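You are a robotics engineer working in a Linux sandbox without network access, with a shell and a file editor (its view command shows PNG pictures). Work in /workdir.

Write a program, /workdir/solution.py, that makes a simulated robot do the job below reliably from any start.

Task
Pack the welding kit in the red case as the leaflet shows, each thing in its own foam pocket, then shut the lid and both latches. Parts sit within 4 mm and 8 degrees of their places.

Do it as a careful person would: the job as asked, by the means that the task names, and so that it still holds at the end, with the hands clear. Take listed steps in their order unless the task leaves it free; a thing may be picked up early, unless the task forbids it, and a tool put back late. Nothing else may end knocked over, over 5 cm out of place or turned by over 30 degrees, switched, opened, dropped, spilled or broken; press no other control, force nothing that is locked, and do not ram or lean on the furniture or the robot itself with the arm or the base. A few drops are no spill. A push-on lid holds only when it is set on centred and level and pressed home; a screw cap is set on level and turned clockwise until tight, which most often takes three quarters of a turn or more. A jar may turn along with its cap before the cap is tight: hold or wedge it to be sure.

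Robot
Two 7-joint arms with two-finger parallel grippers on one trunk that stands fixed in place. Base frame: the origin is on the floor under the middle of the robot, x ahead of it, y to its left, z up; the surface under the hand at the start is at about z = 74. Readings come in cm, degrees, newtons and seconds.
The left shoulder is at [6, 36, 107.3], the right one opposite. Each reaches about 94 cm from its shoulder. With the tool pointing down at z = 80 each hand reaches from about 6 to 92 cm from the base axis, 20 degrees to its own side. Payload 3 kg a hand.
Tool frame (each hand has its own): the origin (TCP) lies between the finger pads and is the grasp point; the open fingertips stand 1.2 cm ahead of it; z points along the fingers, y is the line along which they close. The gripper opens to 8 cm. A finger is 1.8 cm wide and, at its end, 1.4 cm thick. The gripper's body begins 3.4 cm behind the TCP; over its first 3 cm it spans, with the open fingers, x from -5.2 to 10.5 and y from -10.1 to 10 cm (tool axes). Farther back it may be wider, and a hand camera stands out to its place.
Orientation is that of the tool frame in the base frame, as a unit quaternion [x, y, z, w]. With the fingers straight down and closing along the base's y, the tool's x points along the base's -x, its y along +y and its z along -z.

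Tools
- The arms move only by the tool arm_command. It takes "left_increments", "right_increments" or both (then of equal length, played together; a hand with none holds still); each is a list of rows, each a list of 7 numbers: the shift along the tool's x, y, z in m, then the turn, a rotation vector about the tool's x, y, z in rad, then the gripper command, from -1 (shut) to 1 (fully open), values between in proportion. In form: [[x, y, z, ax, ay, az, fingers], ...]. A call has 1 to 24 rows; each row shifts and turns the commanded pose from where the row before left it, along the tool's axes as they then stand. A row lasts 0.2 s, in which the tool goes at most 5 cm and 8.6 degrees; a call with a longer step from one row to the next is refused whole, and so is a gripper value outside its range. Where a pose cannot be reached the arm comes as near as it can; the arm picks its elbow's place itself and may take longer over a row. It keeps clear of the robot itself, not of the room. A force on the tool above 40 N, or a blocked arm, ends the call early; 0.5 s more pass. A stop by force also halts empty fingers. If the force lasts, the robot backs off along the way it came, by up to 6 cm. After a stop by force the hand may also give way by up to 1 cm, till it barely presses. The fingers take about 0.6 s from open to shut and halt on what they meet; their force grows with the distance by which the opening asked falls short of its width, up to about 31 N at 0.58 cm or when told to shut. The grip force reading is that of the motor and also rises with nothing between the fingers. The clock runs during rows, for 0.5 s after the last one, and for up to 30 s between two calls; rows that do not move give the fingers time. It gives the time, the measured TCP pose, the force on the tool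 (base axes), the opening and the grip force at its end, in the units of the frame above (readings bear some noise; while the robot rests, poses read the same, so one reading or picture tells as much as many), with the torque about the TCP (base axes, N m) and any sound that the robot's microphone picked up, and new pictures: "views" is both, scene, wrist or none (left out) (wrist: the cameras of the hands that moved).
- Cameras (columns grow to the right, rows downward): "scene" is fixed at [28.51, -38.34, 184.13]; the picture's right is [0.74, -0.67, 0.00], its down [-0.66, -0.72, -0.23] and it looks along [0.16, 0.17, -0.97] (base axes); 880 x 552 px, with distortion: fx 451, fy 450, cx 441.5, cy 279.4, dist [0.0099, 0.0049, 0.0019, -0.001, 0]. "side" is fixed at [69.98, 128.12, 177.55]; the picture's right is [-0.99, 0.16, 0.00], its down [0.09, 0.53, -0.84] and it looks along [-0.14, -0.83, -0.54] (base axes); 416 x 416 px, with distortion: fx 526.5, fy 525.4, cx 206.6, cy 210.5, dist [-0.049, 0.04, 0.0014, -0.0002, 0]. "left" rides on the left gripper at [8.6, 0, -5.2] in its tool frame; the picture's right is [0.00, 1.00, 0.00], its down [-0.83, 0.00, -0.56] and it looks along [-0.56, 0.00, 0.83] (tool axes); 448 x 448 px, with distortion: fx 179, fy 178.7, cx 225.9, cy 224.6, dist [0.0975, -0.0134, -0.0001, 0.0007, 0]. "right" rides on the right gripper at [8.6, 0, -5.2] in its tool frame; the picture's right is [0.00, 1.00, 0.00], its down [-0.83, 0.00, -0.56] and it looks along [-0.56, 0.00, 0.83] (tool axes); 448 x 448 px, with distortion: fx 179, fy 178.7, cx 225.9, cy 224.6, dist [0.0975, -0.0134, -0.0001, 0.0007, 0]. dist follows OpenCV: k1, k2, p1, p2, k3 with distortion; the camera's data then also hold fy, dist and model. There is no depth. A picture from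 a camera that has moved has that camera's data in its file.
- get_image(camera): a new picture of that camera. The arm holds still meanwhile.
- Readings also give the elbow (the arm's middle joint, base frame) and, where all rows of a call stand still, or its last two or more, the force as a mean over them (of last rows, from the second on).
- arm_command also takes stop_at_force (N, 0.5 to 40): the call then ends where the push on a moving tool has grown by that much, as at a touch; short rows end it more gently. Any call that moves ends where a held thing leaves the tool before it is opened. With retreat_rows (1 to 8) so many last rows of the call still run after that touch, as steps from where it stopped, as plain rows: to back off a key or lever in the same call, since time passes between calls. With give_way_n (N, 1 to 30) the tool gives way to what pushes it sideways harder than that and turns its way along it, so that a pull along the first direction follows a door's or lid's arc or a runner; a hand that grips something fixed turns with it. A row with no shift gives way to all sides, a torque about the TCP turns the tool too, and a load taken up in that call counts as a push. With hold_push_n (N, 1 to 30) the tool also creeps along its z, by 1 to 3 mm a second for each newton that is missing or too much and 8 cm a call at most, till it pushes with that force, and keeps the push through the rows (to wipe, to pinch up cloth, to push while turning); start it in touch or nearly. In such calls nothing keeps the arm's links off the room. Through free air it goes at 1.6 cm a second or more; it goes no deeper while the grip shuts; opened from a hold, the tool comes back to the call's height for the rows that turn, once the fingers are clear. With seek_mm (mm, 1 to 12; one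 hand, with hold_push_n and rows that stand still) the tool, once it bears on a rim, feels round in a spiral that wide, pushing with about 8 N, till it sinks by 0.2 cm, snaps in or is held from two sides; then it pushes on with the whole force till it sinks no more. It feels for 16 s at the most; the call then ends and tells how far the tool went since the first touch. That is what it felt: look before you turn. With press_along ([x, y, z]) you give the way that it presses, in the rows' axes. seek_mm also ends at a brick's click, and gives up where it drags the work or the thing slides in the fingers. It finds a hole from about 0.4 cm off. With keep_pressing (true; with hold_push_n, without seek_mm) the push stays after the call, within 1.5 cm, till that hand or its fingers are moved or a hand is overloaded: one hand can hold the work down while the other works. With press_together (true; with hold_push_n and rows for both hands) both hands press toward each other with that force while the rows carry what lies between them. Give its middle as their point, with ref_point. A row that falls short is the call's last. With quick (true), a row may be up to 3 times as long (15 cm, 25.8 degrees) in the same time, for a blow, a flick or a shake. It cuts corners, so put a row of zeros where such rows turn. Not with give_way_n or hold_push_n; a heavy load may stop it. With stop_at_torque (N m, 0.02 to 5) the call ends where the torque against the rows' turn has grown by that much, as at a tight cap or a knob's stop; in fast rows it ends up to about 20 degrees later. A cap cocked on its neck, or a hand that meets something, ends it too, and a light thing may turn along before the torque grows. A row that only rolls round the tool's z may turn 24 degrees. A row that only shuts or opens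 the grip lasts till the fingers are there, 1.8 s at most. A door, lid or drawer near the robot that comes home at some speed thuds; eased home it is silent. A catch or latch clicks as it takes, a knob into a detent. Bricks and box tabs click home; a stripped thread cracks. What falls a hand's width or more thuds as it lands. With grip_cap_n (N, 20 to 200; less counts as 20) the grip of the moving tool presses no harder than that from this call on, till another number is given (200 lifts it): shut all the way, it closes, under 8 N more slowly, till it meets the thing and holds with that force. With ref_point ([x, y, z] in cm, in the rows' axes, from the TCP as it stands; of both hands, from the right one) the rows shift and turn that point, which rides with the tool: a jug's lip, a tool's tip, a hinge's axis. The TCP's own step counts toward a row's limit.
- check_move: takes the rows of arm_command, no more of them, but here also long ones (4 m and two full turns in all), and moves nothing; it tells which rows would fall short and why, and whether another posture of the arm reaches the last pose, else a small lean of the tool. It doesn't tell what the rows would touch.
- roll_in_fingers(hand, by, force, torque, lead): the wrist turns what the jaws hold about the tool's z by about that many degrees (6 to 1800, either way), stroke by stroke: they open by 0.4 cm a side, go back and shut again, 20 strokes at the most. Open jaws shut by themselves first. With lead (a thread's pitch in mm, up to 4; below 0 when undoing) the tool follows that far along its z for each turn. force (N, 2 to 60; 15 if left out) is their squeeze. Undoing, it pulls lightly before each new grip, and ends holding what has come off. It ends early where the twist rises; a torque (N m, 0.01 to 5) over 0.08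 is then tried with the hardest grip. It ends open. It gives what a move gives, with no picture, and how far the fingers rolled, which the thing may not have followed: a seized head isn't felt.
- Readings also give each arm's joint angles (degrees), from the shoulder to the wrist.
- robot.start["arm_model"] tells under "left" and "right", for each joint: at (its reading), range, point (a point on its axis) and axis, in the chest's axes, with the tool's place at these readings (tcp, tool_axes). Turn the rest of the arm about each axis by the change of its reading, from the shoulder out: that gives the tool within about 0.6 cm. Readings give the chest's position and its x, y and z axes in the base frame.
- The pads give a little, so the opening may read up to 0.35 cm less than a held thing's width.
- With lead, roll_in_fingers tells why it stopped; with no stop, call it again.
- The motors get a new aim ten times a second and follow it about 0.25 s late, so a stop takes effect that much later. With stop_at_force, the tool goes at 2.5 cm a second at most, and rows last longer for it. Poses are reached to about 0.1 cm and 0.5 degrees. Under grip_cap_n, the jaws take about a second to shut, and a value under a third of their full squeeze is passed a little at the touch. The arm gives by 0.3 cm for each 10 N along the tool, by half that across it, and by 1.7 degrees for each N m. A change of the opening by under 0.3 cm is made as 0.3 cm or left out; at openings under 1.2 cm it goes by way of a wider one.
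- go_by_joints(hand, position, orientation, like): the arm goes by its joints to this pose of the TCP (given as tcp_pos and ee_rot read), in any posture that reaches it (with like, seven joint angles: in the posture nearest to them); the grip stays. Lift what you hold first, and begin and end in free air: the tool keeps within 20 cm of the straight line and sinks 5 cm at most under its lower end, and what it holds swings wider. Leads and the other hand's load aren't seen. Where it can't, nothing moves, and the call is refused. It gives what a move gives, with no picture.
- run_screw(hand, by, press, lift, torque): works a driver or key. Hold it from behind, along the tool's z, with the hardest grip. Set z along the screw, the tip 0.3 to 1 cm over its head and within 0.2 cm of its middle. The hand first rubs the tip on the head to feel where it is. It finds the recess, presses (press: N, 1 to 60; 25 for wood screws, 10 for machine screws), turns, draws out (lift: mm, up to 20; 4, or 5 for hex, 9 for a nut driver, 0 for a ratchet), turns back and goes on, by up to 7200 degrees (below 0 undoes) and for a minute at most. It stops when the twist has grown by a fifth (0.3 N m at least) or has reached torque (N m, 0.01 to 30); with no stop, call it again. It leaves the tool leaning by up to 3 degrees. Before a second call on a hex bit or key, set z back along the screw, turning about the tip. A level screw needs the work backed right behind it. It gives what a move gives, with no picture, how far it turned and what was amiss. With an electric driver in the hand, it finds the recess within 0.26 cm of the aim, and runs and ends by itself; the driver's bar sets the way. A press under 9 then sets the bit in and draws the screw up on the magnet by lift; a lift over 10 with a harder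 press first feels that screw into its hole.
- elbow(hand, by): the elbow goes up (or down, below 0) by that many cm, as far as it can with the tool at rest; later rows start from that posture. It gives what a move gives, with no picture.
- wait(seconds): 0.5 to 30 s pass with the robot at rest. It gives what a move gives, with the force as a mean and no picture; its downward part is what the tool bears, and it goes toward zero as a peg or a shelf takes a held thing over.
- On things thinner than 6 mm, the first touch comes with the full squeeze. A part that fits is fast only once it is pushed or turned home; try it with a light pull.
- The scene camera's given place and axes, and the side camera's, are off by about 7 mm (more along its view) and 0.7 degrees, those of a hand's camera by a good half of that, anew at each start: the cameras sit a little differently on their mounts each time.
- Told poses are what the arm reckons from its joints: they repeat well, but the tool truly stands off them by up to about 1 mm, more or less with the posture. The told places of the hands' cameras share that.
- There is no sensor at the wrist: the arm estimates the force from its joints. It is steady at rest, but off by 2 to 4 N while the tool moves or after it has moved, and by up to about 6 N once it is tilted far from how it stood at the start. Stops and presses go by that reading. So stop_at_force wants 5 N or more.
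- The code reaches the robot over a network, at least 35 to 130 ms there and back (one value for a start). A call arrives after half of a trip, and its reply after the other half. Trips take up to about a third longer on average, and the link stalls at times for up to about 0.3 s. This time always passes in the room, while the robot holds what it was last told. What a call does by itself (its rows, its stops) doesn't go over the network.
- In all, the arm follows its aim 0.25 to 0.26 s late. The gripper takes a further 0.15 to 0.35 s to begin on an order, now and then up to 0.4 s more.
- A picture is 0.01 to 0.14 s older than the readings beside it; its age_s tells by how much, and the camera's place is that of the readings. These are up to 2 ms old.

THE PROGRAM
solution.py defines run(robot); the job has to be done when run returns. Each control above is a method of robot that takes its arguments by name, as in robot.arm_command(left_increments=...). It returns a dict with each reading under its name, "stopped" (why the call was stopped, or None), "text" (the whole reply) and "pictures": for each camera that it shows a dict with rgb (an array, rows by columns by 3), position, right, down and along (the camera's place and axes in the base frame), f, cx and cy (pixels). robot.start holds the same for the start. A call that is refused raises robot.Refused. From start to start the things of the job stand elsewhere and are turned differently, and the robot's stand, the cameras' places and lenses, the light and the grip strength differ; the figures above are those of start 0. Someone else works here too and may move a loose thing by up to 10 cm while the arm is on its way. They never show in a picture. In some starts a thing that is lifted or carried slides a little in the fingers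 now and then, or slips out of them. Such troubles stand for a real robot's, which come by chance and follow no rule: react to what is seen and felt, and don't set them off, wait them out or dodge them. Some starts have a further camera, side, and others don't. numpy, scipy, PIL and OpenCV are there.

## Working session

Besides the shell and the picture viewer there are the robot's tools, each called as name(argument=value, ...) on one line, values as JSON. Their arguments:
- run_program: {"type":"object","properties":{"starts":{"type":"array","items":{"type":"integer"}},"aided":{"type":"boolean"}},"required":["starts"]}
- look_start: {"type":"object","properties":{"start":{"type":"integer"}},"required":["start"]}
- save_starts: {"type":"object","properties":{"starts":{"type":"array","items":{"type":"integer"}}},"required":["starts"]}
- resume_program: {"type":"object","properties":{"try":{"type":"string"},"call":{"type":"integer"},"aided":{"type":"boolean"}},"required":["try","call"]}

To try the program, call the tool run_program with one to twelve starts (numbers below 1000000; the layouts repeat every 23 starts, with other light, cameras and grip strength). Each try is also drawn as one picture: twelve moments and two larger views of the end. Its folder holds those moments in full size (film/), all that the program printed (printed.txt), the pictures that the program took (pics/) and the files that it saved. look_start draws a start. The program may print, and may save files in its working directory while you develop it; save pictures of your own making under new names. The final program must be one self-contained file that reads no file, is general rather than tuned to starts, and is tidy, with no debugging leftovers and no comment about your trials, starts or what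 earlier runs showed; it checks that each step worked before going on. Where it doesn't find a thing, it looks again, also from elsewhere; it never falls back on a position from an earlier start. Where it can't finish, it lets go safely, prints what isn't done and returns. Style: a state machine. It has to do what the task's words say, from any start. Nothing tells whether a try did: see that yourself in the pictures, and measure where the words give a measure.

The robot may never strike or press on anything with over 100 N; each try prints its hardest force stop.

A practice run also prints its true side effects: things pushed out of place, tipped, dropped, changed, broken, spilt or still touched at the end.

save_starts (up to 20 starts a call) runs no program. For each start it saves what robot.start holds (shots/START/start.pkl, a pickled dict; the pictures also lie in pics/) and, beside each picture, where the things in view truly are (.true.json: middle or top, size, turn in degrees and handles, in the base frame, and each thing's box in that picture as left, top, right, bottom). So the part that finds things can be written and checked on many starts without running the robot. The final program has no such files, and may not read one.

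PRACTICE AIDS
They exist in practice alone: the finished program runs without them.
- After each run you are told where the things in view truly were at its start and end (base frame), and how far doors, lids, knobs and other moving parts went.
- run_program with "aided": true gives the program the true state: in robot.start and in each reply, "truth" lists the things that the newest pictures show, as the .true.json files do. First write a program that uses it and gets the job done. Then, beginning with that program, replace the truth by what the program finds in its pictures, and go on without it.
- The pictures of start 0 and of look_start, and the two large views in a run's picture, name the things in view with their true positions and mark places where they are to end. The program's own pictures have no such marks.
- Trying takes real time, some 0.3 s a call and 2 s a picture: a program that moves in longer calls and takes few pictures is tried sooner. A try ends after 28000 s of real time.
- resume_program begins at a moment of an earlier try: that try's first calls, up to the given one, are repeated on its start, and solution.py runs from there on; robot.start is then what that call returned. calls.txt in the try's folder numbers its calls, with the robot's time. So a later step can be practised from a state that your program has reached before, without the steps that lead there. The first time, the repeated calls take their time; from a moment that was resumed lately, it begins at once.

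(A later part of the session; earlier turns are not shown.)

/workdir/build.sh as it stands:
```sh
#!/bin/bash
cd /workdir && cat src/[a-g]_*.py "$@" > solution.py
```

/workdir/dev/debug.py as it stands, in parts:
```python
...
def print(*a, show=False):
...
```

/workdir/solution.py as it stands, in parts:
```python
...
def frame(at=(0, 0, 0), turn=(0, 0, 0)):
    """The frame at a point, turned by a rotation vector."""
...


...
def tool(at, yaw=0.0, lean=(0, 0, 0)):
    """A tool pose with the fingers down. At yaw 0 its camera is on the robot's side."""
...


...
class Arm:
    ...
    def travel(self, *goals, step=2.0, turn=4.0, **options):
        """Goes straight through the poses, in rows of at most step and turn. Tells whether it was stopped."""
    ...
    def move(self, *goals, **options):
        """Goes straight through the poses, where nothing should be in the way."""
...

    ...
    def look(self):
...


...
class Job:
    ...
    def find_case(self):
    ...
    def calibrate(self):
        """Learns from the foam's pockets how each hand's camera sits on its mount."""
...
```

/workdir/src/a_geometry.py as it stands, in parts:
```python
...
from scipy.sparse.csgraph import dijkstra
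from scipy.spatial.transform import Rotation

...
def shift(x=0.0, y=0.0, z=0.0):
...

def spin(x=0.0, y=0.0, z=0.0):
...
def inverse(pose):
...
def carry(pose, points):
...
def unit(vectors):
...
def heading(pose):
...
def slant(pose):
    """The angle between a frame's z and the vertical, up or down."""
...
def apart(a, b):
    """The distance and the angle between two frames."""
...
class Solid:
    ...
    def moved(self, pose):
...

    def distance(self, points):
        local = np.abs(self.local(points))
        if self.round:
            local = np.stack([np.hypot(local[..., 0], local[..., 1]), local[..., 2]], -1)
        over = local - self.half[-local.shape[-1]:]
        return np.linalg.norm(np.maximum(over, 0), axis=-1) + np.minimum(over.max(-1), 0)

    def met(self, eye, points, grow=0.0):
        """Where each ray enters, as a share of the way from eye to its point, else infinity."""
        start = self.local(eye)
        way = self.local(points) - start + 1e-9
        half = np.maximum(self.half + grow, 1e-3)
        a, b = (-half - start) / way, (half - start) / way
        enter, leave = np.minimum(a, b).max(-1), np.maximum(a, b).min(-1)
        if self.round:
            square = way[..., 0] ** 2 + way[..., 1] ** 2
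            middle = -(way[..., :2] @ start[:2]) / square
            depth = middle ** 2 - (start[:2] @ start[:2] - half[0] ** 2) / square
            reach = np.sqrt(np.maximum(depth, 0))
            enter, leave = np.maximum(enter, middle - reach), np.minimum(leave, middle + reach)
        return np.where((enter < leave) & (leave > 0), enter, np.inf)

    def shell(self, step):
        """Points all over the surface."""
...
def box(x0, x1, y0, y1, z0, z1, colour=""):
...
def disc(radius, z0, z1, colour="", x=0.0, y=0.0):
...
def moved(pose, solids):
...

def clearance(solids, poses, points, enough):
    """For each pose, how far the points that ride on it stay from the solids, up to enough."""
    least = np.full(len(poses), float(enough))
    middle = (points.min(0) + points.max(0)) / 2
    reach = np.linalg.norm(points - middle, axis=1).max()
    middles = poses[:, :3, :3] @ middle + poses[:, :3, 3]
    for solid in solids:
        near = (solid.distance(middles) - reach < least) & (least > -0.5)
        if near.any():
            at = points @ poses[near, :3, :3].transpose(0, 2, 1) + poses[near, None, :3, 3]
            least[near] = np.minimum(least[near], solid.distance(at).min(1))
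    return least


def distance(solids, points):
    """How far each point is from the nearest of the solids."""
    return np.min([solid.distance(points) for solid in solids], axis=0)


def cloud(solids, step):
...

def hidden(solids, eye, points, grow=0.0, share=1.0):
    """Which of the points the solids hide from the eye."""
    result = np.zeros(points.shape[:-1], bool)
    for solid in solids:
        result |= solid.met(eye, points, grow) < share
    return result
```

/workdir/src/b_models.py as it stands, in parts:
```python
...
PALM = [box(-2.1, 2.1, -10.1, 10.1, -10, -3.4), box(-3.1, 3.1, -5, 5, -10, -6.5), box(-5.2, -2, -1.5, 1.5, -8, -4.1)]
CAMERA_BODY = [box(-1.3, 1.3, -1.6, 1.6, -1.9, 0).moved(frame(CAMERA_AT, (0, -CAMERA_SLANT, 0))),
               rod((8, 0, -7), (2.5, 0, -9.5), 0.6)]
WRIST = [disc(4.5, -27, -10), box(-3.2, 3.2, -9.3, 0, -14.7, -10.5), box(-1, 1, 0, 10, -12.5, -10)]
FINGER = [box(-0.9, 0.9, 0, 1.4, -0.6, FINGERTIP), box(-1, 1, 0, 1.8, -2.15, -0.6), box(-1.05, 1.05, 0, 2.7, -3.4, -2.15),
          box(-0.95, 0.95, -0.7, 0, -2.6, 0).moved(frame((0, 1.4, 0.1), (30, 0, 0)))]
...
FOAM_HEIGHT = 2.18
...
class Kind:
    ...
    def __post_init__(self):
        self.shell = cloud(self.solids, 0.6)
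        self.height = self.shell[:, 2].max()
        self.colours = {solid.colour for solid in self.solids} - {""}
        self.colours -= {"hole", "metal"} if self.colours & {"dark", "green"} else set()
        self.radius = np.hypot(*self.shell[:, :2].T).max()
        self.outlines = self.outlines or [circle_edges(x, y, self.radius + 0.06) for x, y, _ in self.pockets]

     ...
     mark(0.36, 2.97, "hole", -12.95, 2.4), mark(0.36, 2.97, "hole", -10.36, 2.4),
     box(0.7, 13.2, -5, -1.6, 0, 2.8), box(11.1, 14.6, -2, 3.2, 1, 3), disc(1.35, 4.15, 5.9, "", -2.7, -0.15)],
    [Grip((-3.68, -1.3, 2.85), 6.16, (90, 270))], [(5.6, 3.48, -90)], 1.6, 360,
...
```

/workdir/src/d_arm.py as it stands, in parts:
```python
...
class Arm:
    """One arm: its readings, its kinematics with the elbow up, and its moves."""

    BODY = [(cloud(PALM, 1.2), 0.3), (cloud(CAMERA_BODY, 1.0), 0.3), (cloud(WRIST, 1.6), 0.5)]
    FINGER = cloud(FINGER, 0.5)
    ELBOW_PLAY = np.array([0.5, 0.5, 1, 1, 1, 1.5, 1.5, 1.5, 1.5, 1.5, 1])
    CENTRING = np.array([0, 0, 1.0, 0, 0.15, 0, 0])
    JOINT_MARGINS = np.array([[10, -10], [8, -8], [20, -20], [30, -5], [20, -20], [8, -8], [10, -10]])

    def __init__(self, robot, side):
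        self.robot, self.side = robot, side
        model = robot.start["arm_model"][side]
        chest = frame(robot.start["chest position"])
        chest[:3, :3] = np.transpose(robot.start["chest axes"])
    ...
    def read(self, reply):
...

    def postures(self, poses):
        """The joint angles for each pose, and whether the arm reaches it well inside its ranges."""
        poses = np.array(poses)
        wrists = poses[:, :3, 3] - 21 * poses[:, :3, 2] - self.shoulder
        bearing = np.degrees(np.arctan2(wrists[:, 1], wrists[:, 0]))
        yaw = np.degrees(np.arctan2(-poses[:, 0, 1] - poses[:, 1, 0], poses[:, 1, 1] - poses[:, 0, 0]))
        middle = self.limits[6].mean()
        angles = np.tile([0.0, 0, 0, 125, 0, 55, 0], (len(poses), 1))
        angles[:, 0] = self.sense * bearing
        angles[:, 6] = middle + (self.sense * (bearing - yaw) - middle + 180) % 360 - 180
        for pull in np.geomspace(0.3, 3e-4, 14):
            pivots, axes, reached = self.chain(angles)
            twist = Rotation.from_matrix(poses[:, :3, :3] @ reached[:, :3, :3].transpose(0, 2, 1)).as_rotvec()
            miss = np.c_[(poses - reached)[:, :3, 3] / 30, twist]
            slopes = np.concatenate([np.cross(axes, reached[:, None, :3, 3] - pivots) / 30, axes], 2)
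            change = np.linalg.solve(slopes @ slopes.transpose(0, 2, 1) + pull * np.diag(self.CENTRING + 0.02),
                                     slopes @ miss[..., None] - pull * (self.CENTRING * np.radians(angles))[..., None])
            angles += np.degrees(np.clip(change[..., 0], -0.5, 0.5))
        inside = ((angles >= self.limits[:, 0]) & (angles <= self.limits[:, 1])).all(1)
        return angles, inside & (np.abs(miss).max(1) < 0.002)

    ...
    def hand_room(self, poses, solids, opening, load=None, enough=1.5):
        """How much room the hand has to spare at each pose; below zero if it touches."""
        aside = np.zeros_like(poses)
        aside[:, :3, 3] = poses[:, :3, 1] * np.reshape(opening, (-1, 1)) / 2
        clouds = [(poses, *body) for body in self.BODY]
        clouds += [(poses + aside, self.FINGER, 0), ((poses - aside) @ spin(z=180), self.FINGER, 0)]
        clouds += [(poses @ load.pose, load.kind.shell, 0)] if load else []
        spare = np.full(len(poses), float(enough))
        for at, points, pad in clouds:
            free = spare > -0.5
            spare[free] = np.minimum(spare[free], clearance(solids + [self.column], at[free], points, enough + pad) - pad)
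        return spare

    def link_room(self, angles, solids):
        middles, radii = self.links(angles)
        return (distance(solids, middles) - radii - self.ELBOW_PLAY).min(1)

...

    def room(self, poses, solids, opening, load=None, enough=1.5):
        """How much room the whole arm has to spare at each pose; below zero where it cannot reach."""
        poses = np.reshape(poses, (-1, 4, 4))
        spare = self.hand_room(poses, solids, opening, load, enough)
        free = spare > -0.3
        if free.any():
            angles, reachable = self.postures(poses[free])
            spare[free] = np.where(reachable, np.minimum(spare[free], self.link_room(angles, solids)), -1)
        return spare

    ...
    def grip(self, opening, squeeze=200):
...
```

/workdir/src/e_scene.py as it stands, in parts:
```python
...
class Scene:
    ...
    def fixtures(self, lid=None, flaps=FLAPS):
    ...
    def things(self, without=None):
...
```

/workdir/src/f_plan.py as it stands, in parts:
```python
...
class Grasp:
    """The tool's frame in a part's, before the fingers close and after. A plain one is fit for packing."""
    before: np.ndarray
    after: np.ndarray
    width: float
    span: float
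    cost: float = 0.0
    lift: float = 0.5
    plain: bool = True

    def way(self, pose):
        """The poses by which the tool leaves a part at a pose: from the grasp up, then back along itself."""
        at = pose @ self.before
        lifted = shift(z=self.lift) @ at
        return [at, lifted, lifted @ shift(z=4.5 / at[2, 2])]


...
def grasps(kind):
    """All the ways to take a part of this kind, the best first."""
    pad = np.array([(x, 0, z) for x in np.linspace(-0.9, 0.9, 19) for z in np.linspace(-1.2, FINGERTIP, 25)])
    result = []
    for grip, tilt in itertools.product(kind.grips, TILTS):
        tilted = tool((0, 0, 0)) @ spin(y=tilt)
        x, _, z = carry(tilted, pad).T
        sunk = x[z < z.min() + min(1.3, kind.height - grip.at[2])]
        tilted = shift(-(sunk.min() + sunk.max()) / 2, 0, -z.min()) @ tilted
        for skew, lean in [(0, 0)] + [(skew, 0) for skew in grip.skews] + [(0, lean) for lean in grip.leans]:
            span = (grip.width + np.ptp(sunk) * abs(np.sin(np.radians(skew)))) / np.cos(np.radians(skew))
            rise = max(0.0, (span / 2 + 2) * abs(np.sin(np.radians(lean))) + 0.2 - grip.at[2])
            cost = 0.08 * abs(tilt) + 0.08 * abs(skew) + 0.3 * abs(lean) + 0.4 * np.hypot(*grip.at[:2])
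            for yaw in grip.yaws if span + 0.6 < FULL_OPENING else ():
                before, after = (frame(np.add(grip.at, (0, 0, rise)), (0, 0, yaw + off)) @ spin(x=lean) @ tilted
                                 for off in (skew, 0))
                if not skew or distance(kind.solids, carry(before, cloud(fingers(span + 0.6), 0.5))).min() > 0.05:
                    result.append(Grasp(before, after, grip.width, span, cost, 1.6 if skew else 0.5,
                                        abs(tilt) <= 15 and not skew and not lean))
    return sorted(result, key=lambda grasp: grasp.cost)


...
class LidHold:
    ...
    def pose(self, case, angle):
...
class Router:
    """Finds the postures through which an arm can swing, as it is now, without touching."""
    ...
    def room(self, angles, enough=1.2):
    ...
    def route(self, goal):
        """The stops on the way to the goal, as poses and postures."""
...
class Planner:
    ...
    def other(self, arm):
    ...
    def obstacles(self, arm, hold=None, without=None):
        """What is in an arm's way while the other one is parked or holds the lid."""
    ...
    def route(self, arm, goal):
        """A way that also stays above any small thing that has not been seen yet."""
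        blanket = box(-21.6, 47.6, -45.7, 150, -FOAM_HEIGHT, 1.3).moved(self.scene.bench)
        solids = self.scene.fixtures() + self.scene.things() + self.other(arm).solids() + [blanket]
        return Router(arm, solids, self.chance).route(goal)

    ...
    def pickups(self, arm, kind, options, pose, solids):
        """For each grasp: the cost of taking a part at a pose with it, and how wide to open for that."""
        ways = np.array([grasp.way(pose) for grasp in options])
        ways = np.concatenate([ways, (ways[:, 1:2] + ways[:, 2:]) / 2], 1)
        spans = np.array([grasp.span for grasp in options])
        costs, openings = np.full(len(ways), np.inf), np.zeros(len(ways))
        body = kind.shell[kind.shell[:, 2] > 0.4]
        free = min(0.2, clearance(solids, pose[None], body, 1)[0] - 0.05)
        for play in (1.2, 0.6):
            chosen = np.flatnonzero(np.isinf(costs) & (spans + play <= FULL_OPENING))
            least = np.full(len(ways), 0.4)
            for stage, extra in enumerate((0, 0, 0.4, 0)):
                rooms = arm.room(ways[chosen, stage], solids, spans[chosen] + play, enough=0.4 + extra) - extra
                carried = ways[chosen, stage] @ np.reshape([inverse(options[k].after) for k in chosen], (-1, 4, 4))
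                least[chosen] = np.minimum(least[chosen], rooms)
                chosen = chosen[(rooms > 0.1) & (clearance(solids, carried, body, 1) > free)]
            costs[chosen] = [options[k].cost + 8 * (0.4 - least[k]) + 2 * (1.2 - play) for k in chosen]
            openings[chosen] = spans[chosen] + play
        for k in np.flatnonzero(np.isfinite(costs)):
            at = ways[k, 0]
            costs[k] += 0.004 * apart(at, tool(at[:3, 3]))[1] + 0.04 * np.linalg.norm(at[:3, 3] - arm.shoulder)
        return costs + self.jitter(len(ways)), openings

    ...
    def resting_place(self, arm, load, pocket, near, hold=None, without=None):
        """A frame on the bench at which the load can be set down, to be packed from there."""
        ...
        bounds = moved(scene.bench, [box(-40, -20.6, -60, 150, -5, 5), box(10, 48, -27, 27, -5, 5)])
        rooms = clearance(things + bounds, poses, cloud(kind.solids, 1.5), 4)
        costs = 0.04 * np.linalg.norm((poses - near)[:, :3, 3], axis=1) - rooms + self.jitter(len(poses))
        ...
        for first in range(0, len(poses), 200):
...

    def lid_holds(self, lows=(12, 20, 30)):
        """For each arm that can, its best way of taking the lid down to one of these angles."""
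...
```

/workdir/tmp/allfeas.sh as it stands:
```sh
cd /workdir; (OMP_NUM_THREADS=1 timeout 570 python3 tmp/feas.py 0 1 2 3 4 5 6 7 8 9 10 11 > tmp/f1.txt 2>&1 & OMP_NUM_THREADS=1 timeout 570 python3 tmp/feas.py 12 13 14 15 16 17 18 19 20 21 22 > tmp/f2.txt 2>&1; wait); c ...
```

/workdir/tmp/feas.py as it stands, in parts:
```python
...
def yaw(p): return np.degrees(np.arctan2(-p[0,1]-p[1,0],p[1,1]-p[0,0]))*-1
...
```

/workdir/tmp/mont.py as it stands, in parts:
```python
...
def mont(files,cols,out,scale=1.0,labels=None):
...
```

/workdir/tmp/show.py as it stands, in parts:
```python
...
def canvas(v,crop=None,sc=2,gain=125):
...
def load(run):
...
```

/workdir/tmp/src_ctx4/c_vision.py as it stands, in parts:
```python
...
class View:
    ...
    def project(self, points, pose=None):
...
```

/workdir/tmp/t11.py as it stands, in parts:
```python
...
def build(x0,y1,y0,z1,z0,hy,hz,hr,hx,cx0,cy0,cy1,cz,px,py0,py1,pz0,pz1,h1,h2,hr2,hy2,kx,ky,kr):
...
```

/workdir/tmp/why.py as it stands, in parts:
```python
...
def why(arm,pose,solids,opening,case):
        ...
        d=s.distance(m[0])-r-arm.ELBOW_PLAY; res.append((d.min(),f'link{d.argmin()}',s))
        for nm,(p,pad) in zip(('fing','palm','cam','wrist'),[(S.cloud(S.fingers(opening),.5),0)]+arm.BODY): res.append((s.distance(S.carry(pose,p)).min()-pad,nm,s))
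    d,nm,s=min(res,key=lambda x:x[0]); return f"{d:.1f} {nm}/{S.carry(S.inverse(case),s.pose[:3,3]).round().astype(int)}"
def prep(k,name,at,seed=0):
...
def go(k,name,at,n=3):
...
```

```bash
cd /workdir; python3 - <<'E'
p='src/a_geometry.py'; s=open(p).read()
old=s[s.index('    def distance(self, points):'):s.index('    def met(self')]
new='''    def distance(self, points):
        local = np.abs(self.local(points))
        x, y, z = local[..., 0], local[..., 1], local[..., 2] - self.half[2]
        x, y = (np.hypot(x, y) - self.half[0], -np.inf) if self.round else (x - self.half[0], y - self.half[1])
        return (np.sqrt(np.maximum(x, 0) ** 2 + np.maximum(y, 0) ** 2 + np.maximum(z, 0) ** 2)
                + np.minimum(np.maximum(np.maximum(x, y), z), 0))

'''
s=s.replace(old,new)
old=s[s.index('def clearance('):s.index('def distance(solids')]
s=s.replace(old,'')
s=s.replace('''def hidden(solids, eye''','''class Skin:
    """The points of a surface, gathered in patches so that far ones are ruled out quickly."""

    def __init__(self, points, cell):
        patch = np.unique(np.floor(points / cell), axis=0, return_inverse=True)[1].ravel()
        sizes = np.bincount(patch)
        self.points = np.array([np.resize(points[patch == k], (sizes.max(), 3)) for k in range(len(sizes))])
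        self.middles = (self.points.min(1) + self.points.max(1)) / 2
        self.radii = np.linalg.norm(self.points - self.middles[:, None], axis=-1).max(1)
        self.middle = (points.min(0) + points.max(0)) / 2
        self.radius = np.linalg.norm(points - self.middle, axis=1).max()

    def clearance(self, solids, poses, enough):
        """For each pose, how far the surface stays from the solids, up to enough."""
        least = np.full(len(poses), float(enough))
        turns, places = poses[:, :3, :3].transpose(0, 2, 1), poses[:, None, :3, 3]
        middle, middles = self.middle @ turns + places[:, 0], self.middles @ turns + places
        centres, sizes = np.array([(solid.pose[:3, 3], solid.half) for solid in solids]).transpose(1, 0, 2)
        gaps = cdist(centres, middle).min(1, initial=np.inf) - np.linalg.norm(sizes, axis=1) - self.radius
        for solid in itertools.compress(solids, gaps < enough):
            near = np.flatnonzero((solid.distance(middle) - self.radius < least) & (least > -0.5))
            rows, patches = np.nonzero(solid.distance(middles[near]) - self.radii < least[near, None])
            if len(rows):
                points = self.points[patches] @ turns[near[rows]] + places[near[rows]]
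                np.minimum.at(least, near[rows], solid.distance(points).min(1))
        return least


def hidden(solids, eye''')
s=s.replace("from scipy.spatial.transform","from scipy.spatial.distance import cdist\nfrom scipy.spatial.transform")
open(p,'w').write(s)

p='src/b_models.py'; s=open(p).read()
s=s.replace("WRIST = [disc(4.5, -27, -10), box(-3.2, 3.2, -9.3, 0, -14.7, -10.5), box(-1, 1, 0, 10, -12.5, -10)]","WRIST = [disc(4.7, -27, -10), box(-3.4, 3.4, -9.5, 0, -14.9, -10.3), box(-1.2, 1.2, 0, 10.2, -12.7, -10)]")
s=s.replace("box(11.1, 14.6, -2, 3.2, 1, 3)","box(11.1, 14.6, -2, 3.2, 1, 2.7)")
s=s.replace("        self.height = self.shell[:, 2].max()\n","        self.skin = Skin(self.shell[self.shell[:, 2] > 0.3], 2.0)\n        self.height = self.shell[:, 2].max()\n")
open(p,'w').write(s)

p='src/d_arm.py'; s=open(p).read()
s=s.replace("    BODY = [(cloud(PALM, 1.2), 0.3), (cloud(CAMERA_BODY, 1.0), 0.3), (cloud(WRIST, 1.6), 0.5)]\n    FINGER = cloud(FINGER, 0.5)\n","    BODY = Skin(cloud(PALM + CAMERA_BODY + WRIST, 1.1), 3.5)\n    FINGER = Skin(cloud(FINGER, 0.4), 1.2)\n")
old=s[s.index("        clouds = [(poses, *body)"):s.index("    def link_room")]
new='''        skins = [(poses, self.BODY, 0.3), (poses + aside, self.FINGER, 0), ((poses - aside) @ spin(z=180), self.FINGER, 0)]
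        spare = np.full(len(poses), float(enough))
        for at, skin, pad in skins + ([(poses @ load.pose, load.kind.skin, 0)] if load else []):
            free = spare > -0.5
            spare[free] = np.minimum(spare[free], skin.clearance(solids + [self.column], at[free], enough + pad) - pad)
        return spare

'''
s=s.replace(old,new)
open(p,'w').write(s)

p='src/f_plan.py'; s=open(p).read()
s=s.replace('''    lift: float = 0.5
    plain: bool = True
''','''    lift: float = 0.5
    rise: float = 4.5
    flat: float = 0.0
    plain: bool = True
''')
s=s.replace('''        """The poses by which the tool leaves a part at a pose: from the grasp up, then back along itself."""
        at = pose @ self.before
        lifted = shift(z=self.lift) @ at
        return [at, lifted, lifted @ shift(z=4.5 / at[2, 2])]''','''        """The poses by which the tool leaves a part at a pose: up, then back along itself or flatter."""
        at = pose @ self.before
        lifted = shift(z=self.lift) @ at
        return [at, lifted, shift(*(-self.flat * unit(at[:2, 2]))) @ lifted @ shift(z=self.rise / at[2, 2])]''')
s=s.replace('''                    result.append(Grasp(before, after, grip.width, span, cost, 1.6 if skew else 0.5,
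                                        abs(tilt) <= 15 and not skew and not lean))''','''                    grasp = Grasp(before, after, grip.width, span, cost, 1.6 if skew else 0.5,
                                  plain=abs(tilt) <= 15 and not skew and not lean)
                    result += [grasp] + [replace(grasp, cost=cost + 1, rise=2.3 - grasp.lift, flat=flat, plain=False)
                                         for flat in (0, 2.5) if tilt >= 15]''')
s=s.replace('''        body = kind.shell[kind.shell[:, 2] > 0.4]
        free = min(0.2, clearance(solids, pose[None], body, 1)[0] - 0.05)''','''        free = min(0.2, kind.skin.clearance(solids, pose[None], 1)[0] - 0.05)''')
s=s.replace("(clearance(solids, carried, body, 1) > free)","(kind.skin.clearance(solids, carried, 0.3) > free)")
s=s.replace("clearance(things + bounds, poses, cloud(kind.solids, 1.5), 4)","Skin(cloud(kind.solids, 1.5), 3).clearance(things + bounds, poses, 4)")
s=s.replace('''        blanket = box(-21.6, 47.6, -45.7, 150, -FOAM_HEIGHT, 1.3).moved(self.scene.bench)
        solids = self.scene.fixtures() + self.scene.things() + self.other(arm).solids() + [blanket]
        return Router(arm, solids, self.chance).route(goal)''','''        bench, *solids = self.scene.fixtures() + self.scene.things() + self.other(arm).solids()
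        lowest = arm.hand_room(np.array([arm.aim, goal]), [bench], arm.opening, arm.load, 5).min()
        return Router(arm, solids + [bench.moved(shift(z=np.clip(lowest - 1.2, 0, 3.5)))], self.chance).route(goal)''')
open(p,'w').write(s)
E
./build.sh; sed -i 's/\[(S.cloud(S.fingers(opening),.5),0)\]+arm.BODY/[(S.cloud(b,.7),p) for b,p in ((S.fingers(opening),0),(S.PALM,.3),(S.CAMERA_BODY,.3),(S.WRIST,.3))]/' tmp/why.py; time bash tmp/allfeas.sh
```

```text
L0 r-11/20 l11/12 tapmea(-16,-24)rt22 stafoo(16,16)rLt8s48 key(26,-13)rLt8 21
L1 r-11/12 l11/12 medcup(24,11)rLt15 stafoo(26,-9)rLt28s58 14
L2 r-11/12 l11/12 bol(13,44)lt8 key(21,-17)rLt0 14
L3 r-11/12 l11/12 medcup(18,21)lLt0 !!cou(24,27,-172) !!tapmea(28,-13,-50) stafoo(28,6)rLt52s48 key(20,-27)rLt8 19
L4 r-11/12 l11/12 mar(31,-4)rLt28s48 key(19,-25)rLt8 20
L5 r-11/12 l11/12 mar(26,-9)rLt46 stafoo(19,18)lLt0 key(18,-25)rLt8 23
L6 r-11/12 l11/12 mar(-5,-22)rt10 stafoo(19,14)lLt0 key(28,-15)rLt28s35 27
L7 r-11/12 l11/12 larcup(19,13)lLt0 tapmea(-13,-29)rt15 !!mar(35,-9,-16) stafoo(11,49)lt8s20 key(26,7)rLt15 24
L8 r-11/12 l11/12 medcup(17,22)lLt0 stafoo(23,30)lt0s48 14
L9 r-11/20 l11/12 cou(-16,46)lt34 stafoo(24,23)rt34 key(22,-16)rLt22 17
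L10 r-11/12 l11/12 mednos(18,19)lLt8 tapmea(22,-33)rt0 mar(29,-16)rLt22s20 stafoo(27,16)lLt28s20 key(27,5)rLt40 24
L11 r-11/12 l11/12 stafoo(23,12)rLt8 key(19,-14)rLt8 16
L12 r-11/12 l11/12 medcup(19,12)lLt0 key(19,-8)rLt8 16
L13 r-11/20 l11/12 smacup(29,18)rLt40 larnos(29,29)lt28 cou(20,22)rLt0 mar(25,-15)rLt40s35 stafoo(27,0)rLt46 key(20,-28)rLt0 26
L14 r-11/12 l11/12 larcup(-20,46)lt28 !!mar(-4,-21,-84) stafoo(28,18)lLt52s58 key(29,-10)rLt22 27
L15 r-11/12 l11/12 stafoo(29,15)lLt40s58 key(27,4)rLt15s20 15
L16 r-11/12 l11/12 mar(22,-16)rLt0s20 stafoo(28,15)lLt28s58 20
L17 r-11/12 l11/12 stafoo(24,-1)rLt28s48 stafoo(22,10)lLt0 16
L18 r-11/12 l11/12 bol(21,21)lLt8 key(22,-22)rLt28 13
L19 r-11/12 l11/12 cou(17,22)lLt0 !!bol(25,25,38) mar(24,-11)rLt34s48 stafoo(18,40)lt0s35 stafoo(24,10)rLt8 25
L20 r-11/20 l11/12 medcup(21,16)rLt8 bol(-17,-1)rt40 tapmea(-18,-16)rt28 mar(25,-12)rLt22s35 !!stafoo(21,7,-148) 68
L21 r-11/12 l11/12 !!medcup(24,24,174) key(28,-3)rLt22 12
L22 r-11/12 l11/12 larcup(22,22)lLt15 mar(25,-8)rLt28 stafoo(18,11)rLt0s20 22
real	4m22.313s
user	7m40.026s
sys	0m25.793s
```

```bash
cd /workdir/tmp; python3 - <<'E'
s=open('why.py').read()
s=s[:s.index('def go(')]+'''def go(k,name,at,n=2,seed=0):
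    sc,arms,pl,p=prep(k,name,at,seed)
    print('L',k,name,S.carry(S.inverse(sc.case),p.pose[:3,3]),round(S.heading(p.pose)))
    for hold in [None]+pl.lid_holds():
      for arm in ([pl.other(hold.arm)] if hold else arms[at[1]>0:][:1]):
        so=pl.obstacles(arm,hold,p); G=S.grasps(p.kind); W=np.array([g.way(p.pose) for g in G]); op=np.array([g.span+.6 for g in G])
        r=np.min([arm.hand_room(W[:,j],so,op) for j in range(3)],0); o=np.argsort(-r)[:1]; r2=np.min([arm.room(W[:,j],so,op) for j in range(3)],0); o=list(dict.fromkeys(list(o)+list(np.argsort(-r2)[:1])))
        for i in o: print('  ',arm.side[0]+'L'*bool(hold),f"y{yaw(W[i,0]):.0f} t{S.slant(W[i,0]):.0f} s{S.apart(G[i].before,G[i].after)[1]:.0f}",' | '.join(why(arm,w,so,op[i],sc.case) for w in W[i]))
if __name__=='__main__':
    for a in eval(sys.argv[1]): go(*a)
'''
open('why.py','w').write(s)
E
OMP_NUM_THREADS=1 python3 why.py "[(3,'coupler',(24,27)),(3,'tape',(28,-13)),(7,'marker',(35,-9)),(19,'bolt',(25,25)),(20,'foot',(21,7)),(21,'medium cup',(24,24))]" | sed 's/  */ /g'
```

```text
L 3 coupler [24.4 26.6 -2.2] -172
 l y-98 t22 s0 0.3 fing/[37 25 8] | 0.3 fing/[37 25 8] | 0.4 cam/[37 25 8]
 lL y-98 t22 s0 0.3 fing/[37 25 8] | 0.3 fing/[37 25 8] | 0.4 cam/[37 25 8]
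 rL y-98 t22 s0 reach j2=115 j4=10 | reach j2=115 j4=10 | reach j2=115 j4=10
 rL y82 t15 s0 reach j2=115 j4=10 j7=115 | reach j2=115 j4=10 j7=115 | reach j2=115 j4=10 j7=115
L 3 tape [ 27.7 -13.1 -2.2] -50
 r y-130 t52 s0 -0.5 wrist/[19 0 12] | -0.5 palm/[19 0 12] | -0.5 palm/[19 0 12]
 lL y-150 t52 s20 reach j6=-46 | reach j2=113 j4=1 | reach j4=25
 lL y160 t40 s20 reach j2=115 j4=3 | reach | reach 
 rL y-150 t52 s20 -0.4 link1/[1 0 7] | 1.0 link1/[1 0 7] | 0.7 cam/[37 0 17]
 rL y-150 t40 s20 0.1 link1/[1 0 7] | 0.0 wrist/[37 0 17] | 1.0 cam/[37 0 17]
L 7 marker [34.6 -9.3 -2.2] -16
 r y164 t52 s58 reach j6=-26 | reach j6=-25 | reach j6=-26
 lL y154 t52 s48 reach | reach j2=107 j4=16 | reach 
 lL y164 t46 s58 reach j2=114 j4=4 | reach | reach j4=32
 rL y154 t52 s48 -6.2 link1/[12 0 3] | -5.1 link1/[12 0 3] | reach j6=-25
 rL y-132 t52 s58 0.0 palm/[13 52 -4] | -0.6 wrist/[37 0 17] | -0.3 cam/[38 -1 29]
L 19 bolt [25.2 25.4 -2.2] 38
 l y157 t22 s0 -0.5 fing/[37 25 8] | -0.5 fing/[37 25 8] | -0.5 cam/[37 25 8]
 lL y157 t22 s0 -0.5 fing/[37 25 8] | -0.5 fing/[37 25 8] | -0.5 cam/[37 25 8]
 rL y157 t22 s0 -3.0 link5/[-16 11 27] | -3.0 link5/[-16 11 27] | -2.7 link5/[-16 11 27]
L 20 foot [21.1 7.1 -2.2] -148
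 l y168 t34 s20 reach j2=96 j4=10 | reach j4=25 | -0.5 cam/[19 0 12]
 lL y-177 t28 s35 reach j4=34 | 1.0 link1/[2 0 8] | 1.6 link1/[2 0 8]
 lL y-164 t22 s48 1.4 link1/[2 0 8] | 1.9 wrist/[37 0 17] | 1.9 wrist/[37 0 17]
 rL y-164 t22 s48 1.3 link8/[-26 26 40] | 1.9 wrist/[37 0 17] | 1.9 wrist/[37 0 17]
 rL y168 t28 s20 1.5 fing/[13 52 -4] | 2.5 cam/[38 -1 29] | 2.1 cam/[38 -1 29]
L 21 medium cup [23.5 23.9 -2.2] 174
 l y-129 t34 s0 reach j7=-262 | reach j7=-261 | reach j7=-263
 l y-144 t46 s0 -0.5 palm/[19 0 12] | -0.5 palm/[17 19 12] | -0.5 palm/[17 19 12]
 lL y126 t22 s0 0.3 fing/[37 25 8] | 0.3 fing/[37 25 8] | 0.2 wrist/[37 0 17]
 rL y126 t22 s0 reach j2=96 j4=17 j7=-203 | reach j2=94 j4=17 j7=-204 | reach j4=18 j7=-204
 rL y36 t15 s0 reach j4=30 | reach j4=28 | reach j2=104 j4=10
```

```bash
cd /workdir; cat > dev/k5.py <<'E'

def script(s):
    s.find_case(); s.calibrate(); R, L = s.arms; sc = s.scene
    def truth(arm, name, near):
        arm.look(); t = min((t for t in arm.reply['truth'] if name in t['name']), key=lambda t: np.linalg.norm(np.array(t['centre'][:2]) - near[:2]))
        print('   ', t); return frame((*t['centre'][:2], 74), (0, 0, t['yaw']))
    def drag(arm, name, near, top, local, yaw, tilt, pull, sink=.2):
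        p = truth(arm, name, near); q = carry(p, local) + (0, 0, top - sink)
        t = tool((0, 0, 0), yaw) @ spin(y=tilt); tip = carry(t, [(x, 0, 1.2) for x in (-.9, .9)]); tip = tip[tip[:, 2] < tip[:, 2].min() + .01].mean(0)
        at = shift(*(q - tip)) @ t; pull = p[:3, :3] @ pull
        print('DRAG', name, yaw, tilt, pull); arm.grip(0); s.go(arm, shift(z=6) @ at); arm.move(shift(z=.8) @ at, step=1); f = arm.force
        arm.travel(at, step=.2); print('   F', arm.force - f); arm.travel(shift(*pull) @ at, step=.4); print('   F', arm.force - f)
        arm.move(shift(z=6) @ arm.aim, step=1); return truth(arm, name, near)[:3, 3]
    n = np.array([55.5, -32.8, 0])
    s.go(R, tool((55, -32, 90)))
    n = drag(R, 'marker', n, 1.5, (0, -2, 0), 0, 0, (0, -6, 0))
    n = drag(R, 'marker', n, 1.5, (0, 0, 0), 0, 0, (2.5, 0, 0))
    n = drag(R, 'marker', n, 1.5, (0, 0, 0), 90, 40, (-2.5, 0, 0))
    n = drag(R, 'marker', n, 1.5, (0, 0, 0), 90, 40, (2.5, 0, 0))
    n = drag(R, 'marker', n, 1.5, (.6, 0, 0), 90, 40, (-2.5, 0, 0), .4)
    s.go(L, tool((60, 27, 90)))
    drag(L, 'foot', np.array([63.2, 27.4]), 2.2, (0, 0, 0), 180, 35, (0, -3, 0))
E
./build.sh dev/debug.py dev/k5.py; python3 -c "
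import solution as S
t=S.tool((0,0,0),90)@S.spin(y=40); print(t[:3,2], t[:3,0]); t=S.tool((0,0,0),180)@S.spin(y=40); print(t[:3,2],t[:3,0])"; rm -f debug.txt
```

```text
[-0.   -0.64 -0.77] [-0.   -0.77  0.64]
[ 0.64 -0.   -0.77] [ 0.77 -0.    0.64]
```

run_program(starts=[12], aided=true)

```text
start 12: the program ran to its end; ended at 144 s after 89 calls; force stops 2, the hardest at 40 N; side effects: none; picture: runs/019_start12/film.png
truly, at the start (base frame, cm): finished welder with tied flex middle [47.9, -45.1, 76.9], turned 177.0 degrees; small cup die middle [46.1, 17.6, 75.5], turned -43.0 degrees; small nose die middle [46.6, 26.8, 75.7], turned -76.0 degrees; medium cup die middle [65.9, 2.7, 75.6], turned -102.0 degrees; medium nose die middle [29.5, 14.8, 75.8], turned -57.0 degrees; large cup die middle [28.2, -3.0, 75.7], turned -119.0 degrees; large nose die middle [29.5, 22.9, 75.9], turned -77.0 degrees; die bolt middle [39.8, 15.6, 75.6], turned -143.0 degrees; die bolt middle [51.1, 26.7, 75.6], turned -108.0 degrees; die bolt middle [29.2, 33.2, 75.6], turned 171.0 degrees; white trial coupler middle [68.3, 37.3, 75.7], turned -166.0 degrees; white trial coupler middle [54.0, 34.5, 75.7], turned 6.0 degrees; blue stand foot middle [54.6, 19.6, 75.1], turned 117.0 degrees; blue stand foot middle [63.2, 27.4, 75.1], turned -97.0 degrees; yellow tape measure middle [28.9, -25.0, 75.3], turned -111.0 degrees; pipe marker middle [55.5, -32.8, 74.7], turned -103.0 degrees
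truly, at the end (base frame, cm): finished welder with tied flex middle [47.9, -45.1, 76.9], turned 177.0 degrees; small cup die middle [46.1, 17.6, 75.5], turned -43.0 degrees; small nose die middle [46.6, 26.8, 75.7], turned -76.0 degrees; medium cup die middle [65.9, 2.7, 75.6], turned -102.0 degrees; medium nose die middle [29.5, 14.8, 75.8], turned -57.0 degrees; large cup die middle [28.2, -3.0, 75.7], turned -119.0 degrees; large nose die middle [29.5, 22.9, 75.9], turned -77.0 degrees; die bolt middle [39.8, 15.6, 75.6], turned -143.0 degrees; die bolt middle [51.1, 26.7, 75.6], turned -108.0 degrees; die bolt middle [29.2, 33.2, 75.6], turned 171.0 degrees; white trial coupler middle [68.3, 37.3, 75.7], turned -166.0 degrees; white trial coupler middle [54.0, 34.5, 75.7], turned 6.0 degrees; blue stand foot middle [54.6, 19.6, 75.1], turned 117.0 degrees; blue stand foot middle [61.1, 27.6, 75.0], turned -97.0 degrees; yellow tape measure middle [28.9, -25.0, 75.3], turned -111.0 degrees; pipe marker middle [49.9, -32.3, 74.7], turned -104.0 degrees
```

```bash
cd /workdir; tail -n +14 runs/019_start12/debug.txt | sed "s/'name': //; s/'foot_top_z.*//" | cut -c1-150; cat > tmp/t24.py <<'E'
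from feas import *
d,vs=load('019_start12'); ims=[]
for v in vs[13:23:1][1::2]+vs[13:14]:
    t=[t for t in v.e['truth'] if 'marker' in t['name']][0]; c=v.project(np.array([t['centre']]))[0]; ims.append(canvas(v,(c[0]-90,c[1]-90,c[0]+90,c[1]+90),1.4)[0])
mont(ims,6,'m.png')
E
cd tmp; python3 t24.py
```

```text
    {'pipe marker', 'centre': [55.5, -32.8, 74.7], 'size': [1.5, 10.0, 1.5], 'yaw': -103.0, 'tilt': 0, 
DRAG marker 0 0 [-5.85  1.35  0.  ]
   F [-1.5 -0.6  7.6]
   F [ 3.9 -1.1  8.6]
    {'pipe marker', 'centre': [50.1, -31.5, 74.7], 'size': [1.5, 10.0, 1.5], 'yaw': -103.0, 'tilt': 0, 
    {'pipe marker', 'centre': [50.1, -31.5, 74.7], 'size': [1.5, 10.0, 1.5], 'yaw': -103.0, 'tilt': 0, 
DRAG marker 0 0 [-0.56 -2.44  0.  ]
   F [-1.2 -0.8  8.4]
      call50 arm_command [] stopped in row 7 (right hand): the force on the tool passed its limit at 40 N (the readings are from after the stop); the 
   F [0.1 1.5 1.2]
    {'pipe marker', 'centre': [49.7, -33.3, 74.7], 'size': [1.5, 10.0, 1.5], 'yaw': -103.0, 'tilt': 0, 
    {'pipe marker', 'centre': [49.7, -33.3, 74.7], 'size': [1.5, 10.0, 1.5], 'yaw': -103.0, 'tilt': 0, 
DRAG marker 90 40 [0.56 2.44 0.  ]
   F [-5.5 -1.3  7.1]
      call58 arm_command [] stopped in row 7 (right hand): the force on the tool passed its limit at 40 N (the readings are from after the stop); the 
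   F [ 1.6  2.6 -2.3]
    {'pipe marker', 'centre': [49.8, -32.8, 74.7], 'size': [1.5, 10.0, 1.5], 'yaw': -104.0, 'tilt': 0, 
    {'pipe marker', 'centre': [49.8, -32.8, 74.7], 'size': [1.5, 10.0, 1.5], 'yaw': -104.0, 'tilt': 0, 
DRAG marker 90 40 [-0.6  -2.43  0.  ]
   F [-1.7 -1.5  7.7]
   F [ 1.4 11.1  7.2]
    {'pipe marker', 'centre': [49.4, -34.4, 74.7], 'size': [1.5, 10.0, 1.5], 'yaw': -104.0, 'tilt': 0, 
    {'pipe marker', 'centre': [49.4, -34.4, 74.7], 'size': [1.5, 10.0, 1.5], 'yaw': -104.0, 'tilt': 0, 
DRAG marker 90 40 [0.6  2.43 0.  ]
   F [-3.7 -0.5 12.3]
   F [-1.3 -6.7 12.1]
    {'pipe marker', 'centre': [49.9, -32.3, 74.7], 'size': [1.5, 10.0, 1.5], 'yaw': -104.0, 'tilt': 0, 
    {'blue stand foot', 'centre': [63.2, 27.4, 75.1], 'size': [8.0, 2.0, 2.2], 'yaw': -97.0, 'tilt': 0, 
DRAG foot 180 35 [-2.98  0.37  0.  ]
   F [-2.  -0.4  3.9]
   F [ 0.6 -0.6  4.7]
    {'blue stand foot', 'centre': [61.1, 27.6, 75.0], 'size': [8.0, 2.0, 2.2], 'yaw': -97.0, 'tilt': 90, 
mounts [(array([-0.19, -0.08,  0.14]), array([-0.26,  0.12, -0.03])), (array([-0.56,  0.2 , -0.97]), array([-0.35,  0.2 , -0.24]))]
```

View /workdir/tmp/m.png

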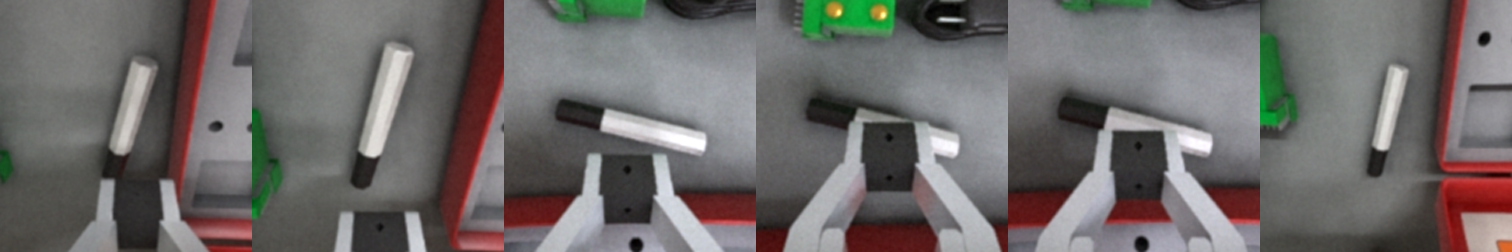

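```bash
cd /workdir
python3 - <<'E'
p='src/d_arm.py'; s=open(p).read()
s=s.replace('''    def postures(self, poses):
        """The joint angles for each pose, and whether the arm reaches it well inside its ranges."""''','''    def postures(self, poses, swivel=0.0):
        """The joint angles for each pose, with the third near swivel, and whether they are well in range."""''')
s=s.replace("        angles = np.tile([0.0, 0, 0, 125, 0, 55, 0], (len(poses), 1))\n        angles[:, 0] = self.sense * bearing\n","        usual = np.array([0, 0, swivel, 125, 0, 55, 0], float)\n        angles = np.tile(usual * (1, 1, 0, 1, 1, 1, 1), (len(poses), 1))\n        angles[:, 0] = self.sense * bearing\n")
s=s.replace("slopes @ miss[..., None] - pull * (self.CENTRING * np.radians(angles))[..., None])","slopes @ miss[..., None] + pull * (self.CENTRING * np.radians(usual - angles))[..., None])")
s=s.replace("def room(self, poses, solids, opening, load=None, enough=1.5):","def room(self, poses, solids, opening, load=None, enough=1.5, swivel=0.0):")
s=s.replace("self.postures(poses[free])","self.postures(poses[free], swivel)")
open(p,'w').write(s)
E
./build.sh; cd tmp; cat > t25.py <<'E'
from why import *
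for k,name,at in [(3,'tape',(28,-13)),(7,'marker',(35,-9)),(13,'small cup',(29,18)),(3,'foot',(28,6)),(14,'foot',(28,18)),(15,'foot',(29,15))]:
    sc,arms,pl,p=prep(k,name,at); print(k,name)
    for hold in pl.lid_holds():
        arm=pl.other(hold.arm); so=pl.obstacles(arm,hold,p); G=S.grasps(p.kind); W=np.array([g.way(p.pose) for g in G]); op=np.array([g.span+.6 for g in G]); out=[]
        for sw in (0,-25,25,-50,50):
            r=np.min([arm.room(W[:,j],so,op,swivel=sw) for j in range(3)],0); i=r.argmax()
            if r[i]>-.5: out.append(f"sw{sw}: {r[i]:.1f} n{(r>.25).sum()} y{yaw(W[i,0]):.0f} t{S.slant(W[i,0]):.0f} s{S.apart(G[i].before,G[i].after)[1]:.0f} q3={arm.postures(W[i,:1],sw)[0][0,2]:.0f}")
        print('  ',arm.side[0],' | '.join(out))
E
OMP_NUM_THREADS=1 python3 t25.py
```

```text
3 tape
   l 
   r sw0: 0.0 n0 y-150 t40 s20 q3=-10 | sw25: 0.2 n0 y-150 t46 s20 q3=15 | sw50: 0.0 n0 y-150 t40 s20 q3=38
7 marker
   l 
   r 
13 small cup
   l sw0: 0.4 n1 y155 t34 s0 q3=-6 | sw-25: 0.1 n0 y155 t34 s0 q3=-27 | sw25: 0.4 n1 y155 t34 s0 q3=16 | sw-50: -0.4 n0 y155 t34 s0 q3=-47 | sw50: 0.4 n1 y155 t34 s0 q3=38
   r sw0: 0.6 n1 y140 t40 s0 q3=24 | sw-25: -0.2 n0 y155 t34 s0 q3=5
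3 foot
   l sw0: -0.3 n0 y16 t28 s58 q3=-2 | sw-25: 0.4 n2 y-164 t34 s58 q3=-19 | sw25: -0.1 n0 y-141 t40 s35 q3=20 | sw-50: 0.4 n2 y-164 t34 s58 q3=-39 | sw50: -0.3 n0 y16 t28 s58 q3=39
   r sw0: 0.3 n1 y122 t52 s48 q3=11 | sw-25: 0.3 n1 y122 t52 s48 q3=-13 | sw25: 0.3 n2 y122 t52 s48 q3=35 | sw-50: 0.3 n1 y122 t52 s48 q3=-36 | sw50: 0.4 n2 y-164 t34 s58 q3=38
14 foot
   l sw0: 0.3 n2 y108 t52 s58 q3=-6 | sw-25: 0.1 n0 y108 t52 s58 q3=-29 | sw25: 0.3 n2 y108 t52 s58 q3=16 | sw-50: -0.3 n0 y-8 t22 s58 q3=-38 | sw50: 0.3 n2 y108 t52 s58 q3=38
   r sw0: 0.3 n2 y108 t52 s58 q3=11 | sw-25: -0.3 n0 y108 t52 s58 q3=-14 | sw25: 0.3 n2 y108 t52 s58 q3=39 | sw-50: -0.3 n0 y-178 t46 s48 q3=-44 | sw50: 0.3 n2 y108 t52 s58 q3=50
15 foot
   l sw0: 0.1 n0 y138 t40 s58 q3=-7 | sw-25: -0.3 n0 y138 t34 s58 q3=-27 | sw25: 0.3 n1 y138 t40 s58 q3=15 | sw-50: -0.3 n0 y138 t34 s58 q3=-47 | sw50: 0.3 n1 y138 t40 s58 q3=37
   r sw0: -0.4 n0 y-158 t52 s58 q3=-8 | sw-25: -0.4 n0 y-158 t52 s58 q3=-30 | sw25: -0.4 n0 y-158 t52 s58 q3=14 | sw-50: -0.4 n0 y-158 t52 s58 q3=-50 | sw50: -0.1 n0 y138 t40 s58 q3=41
```

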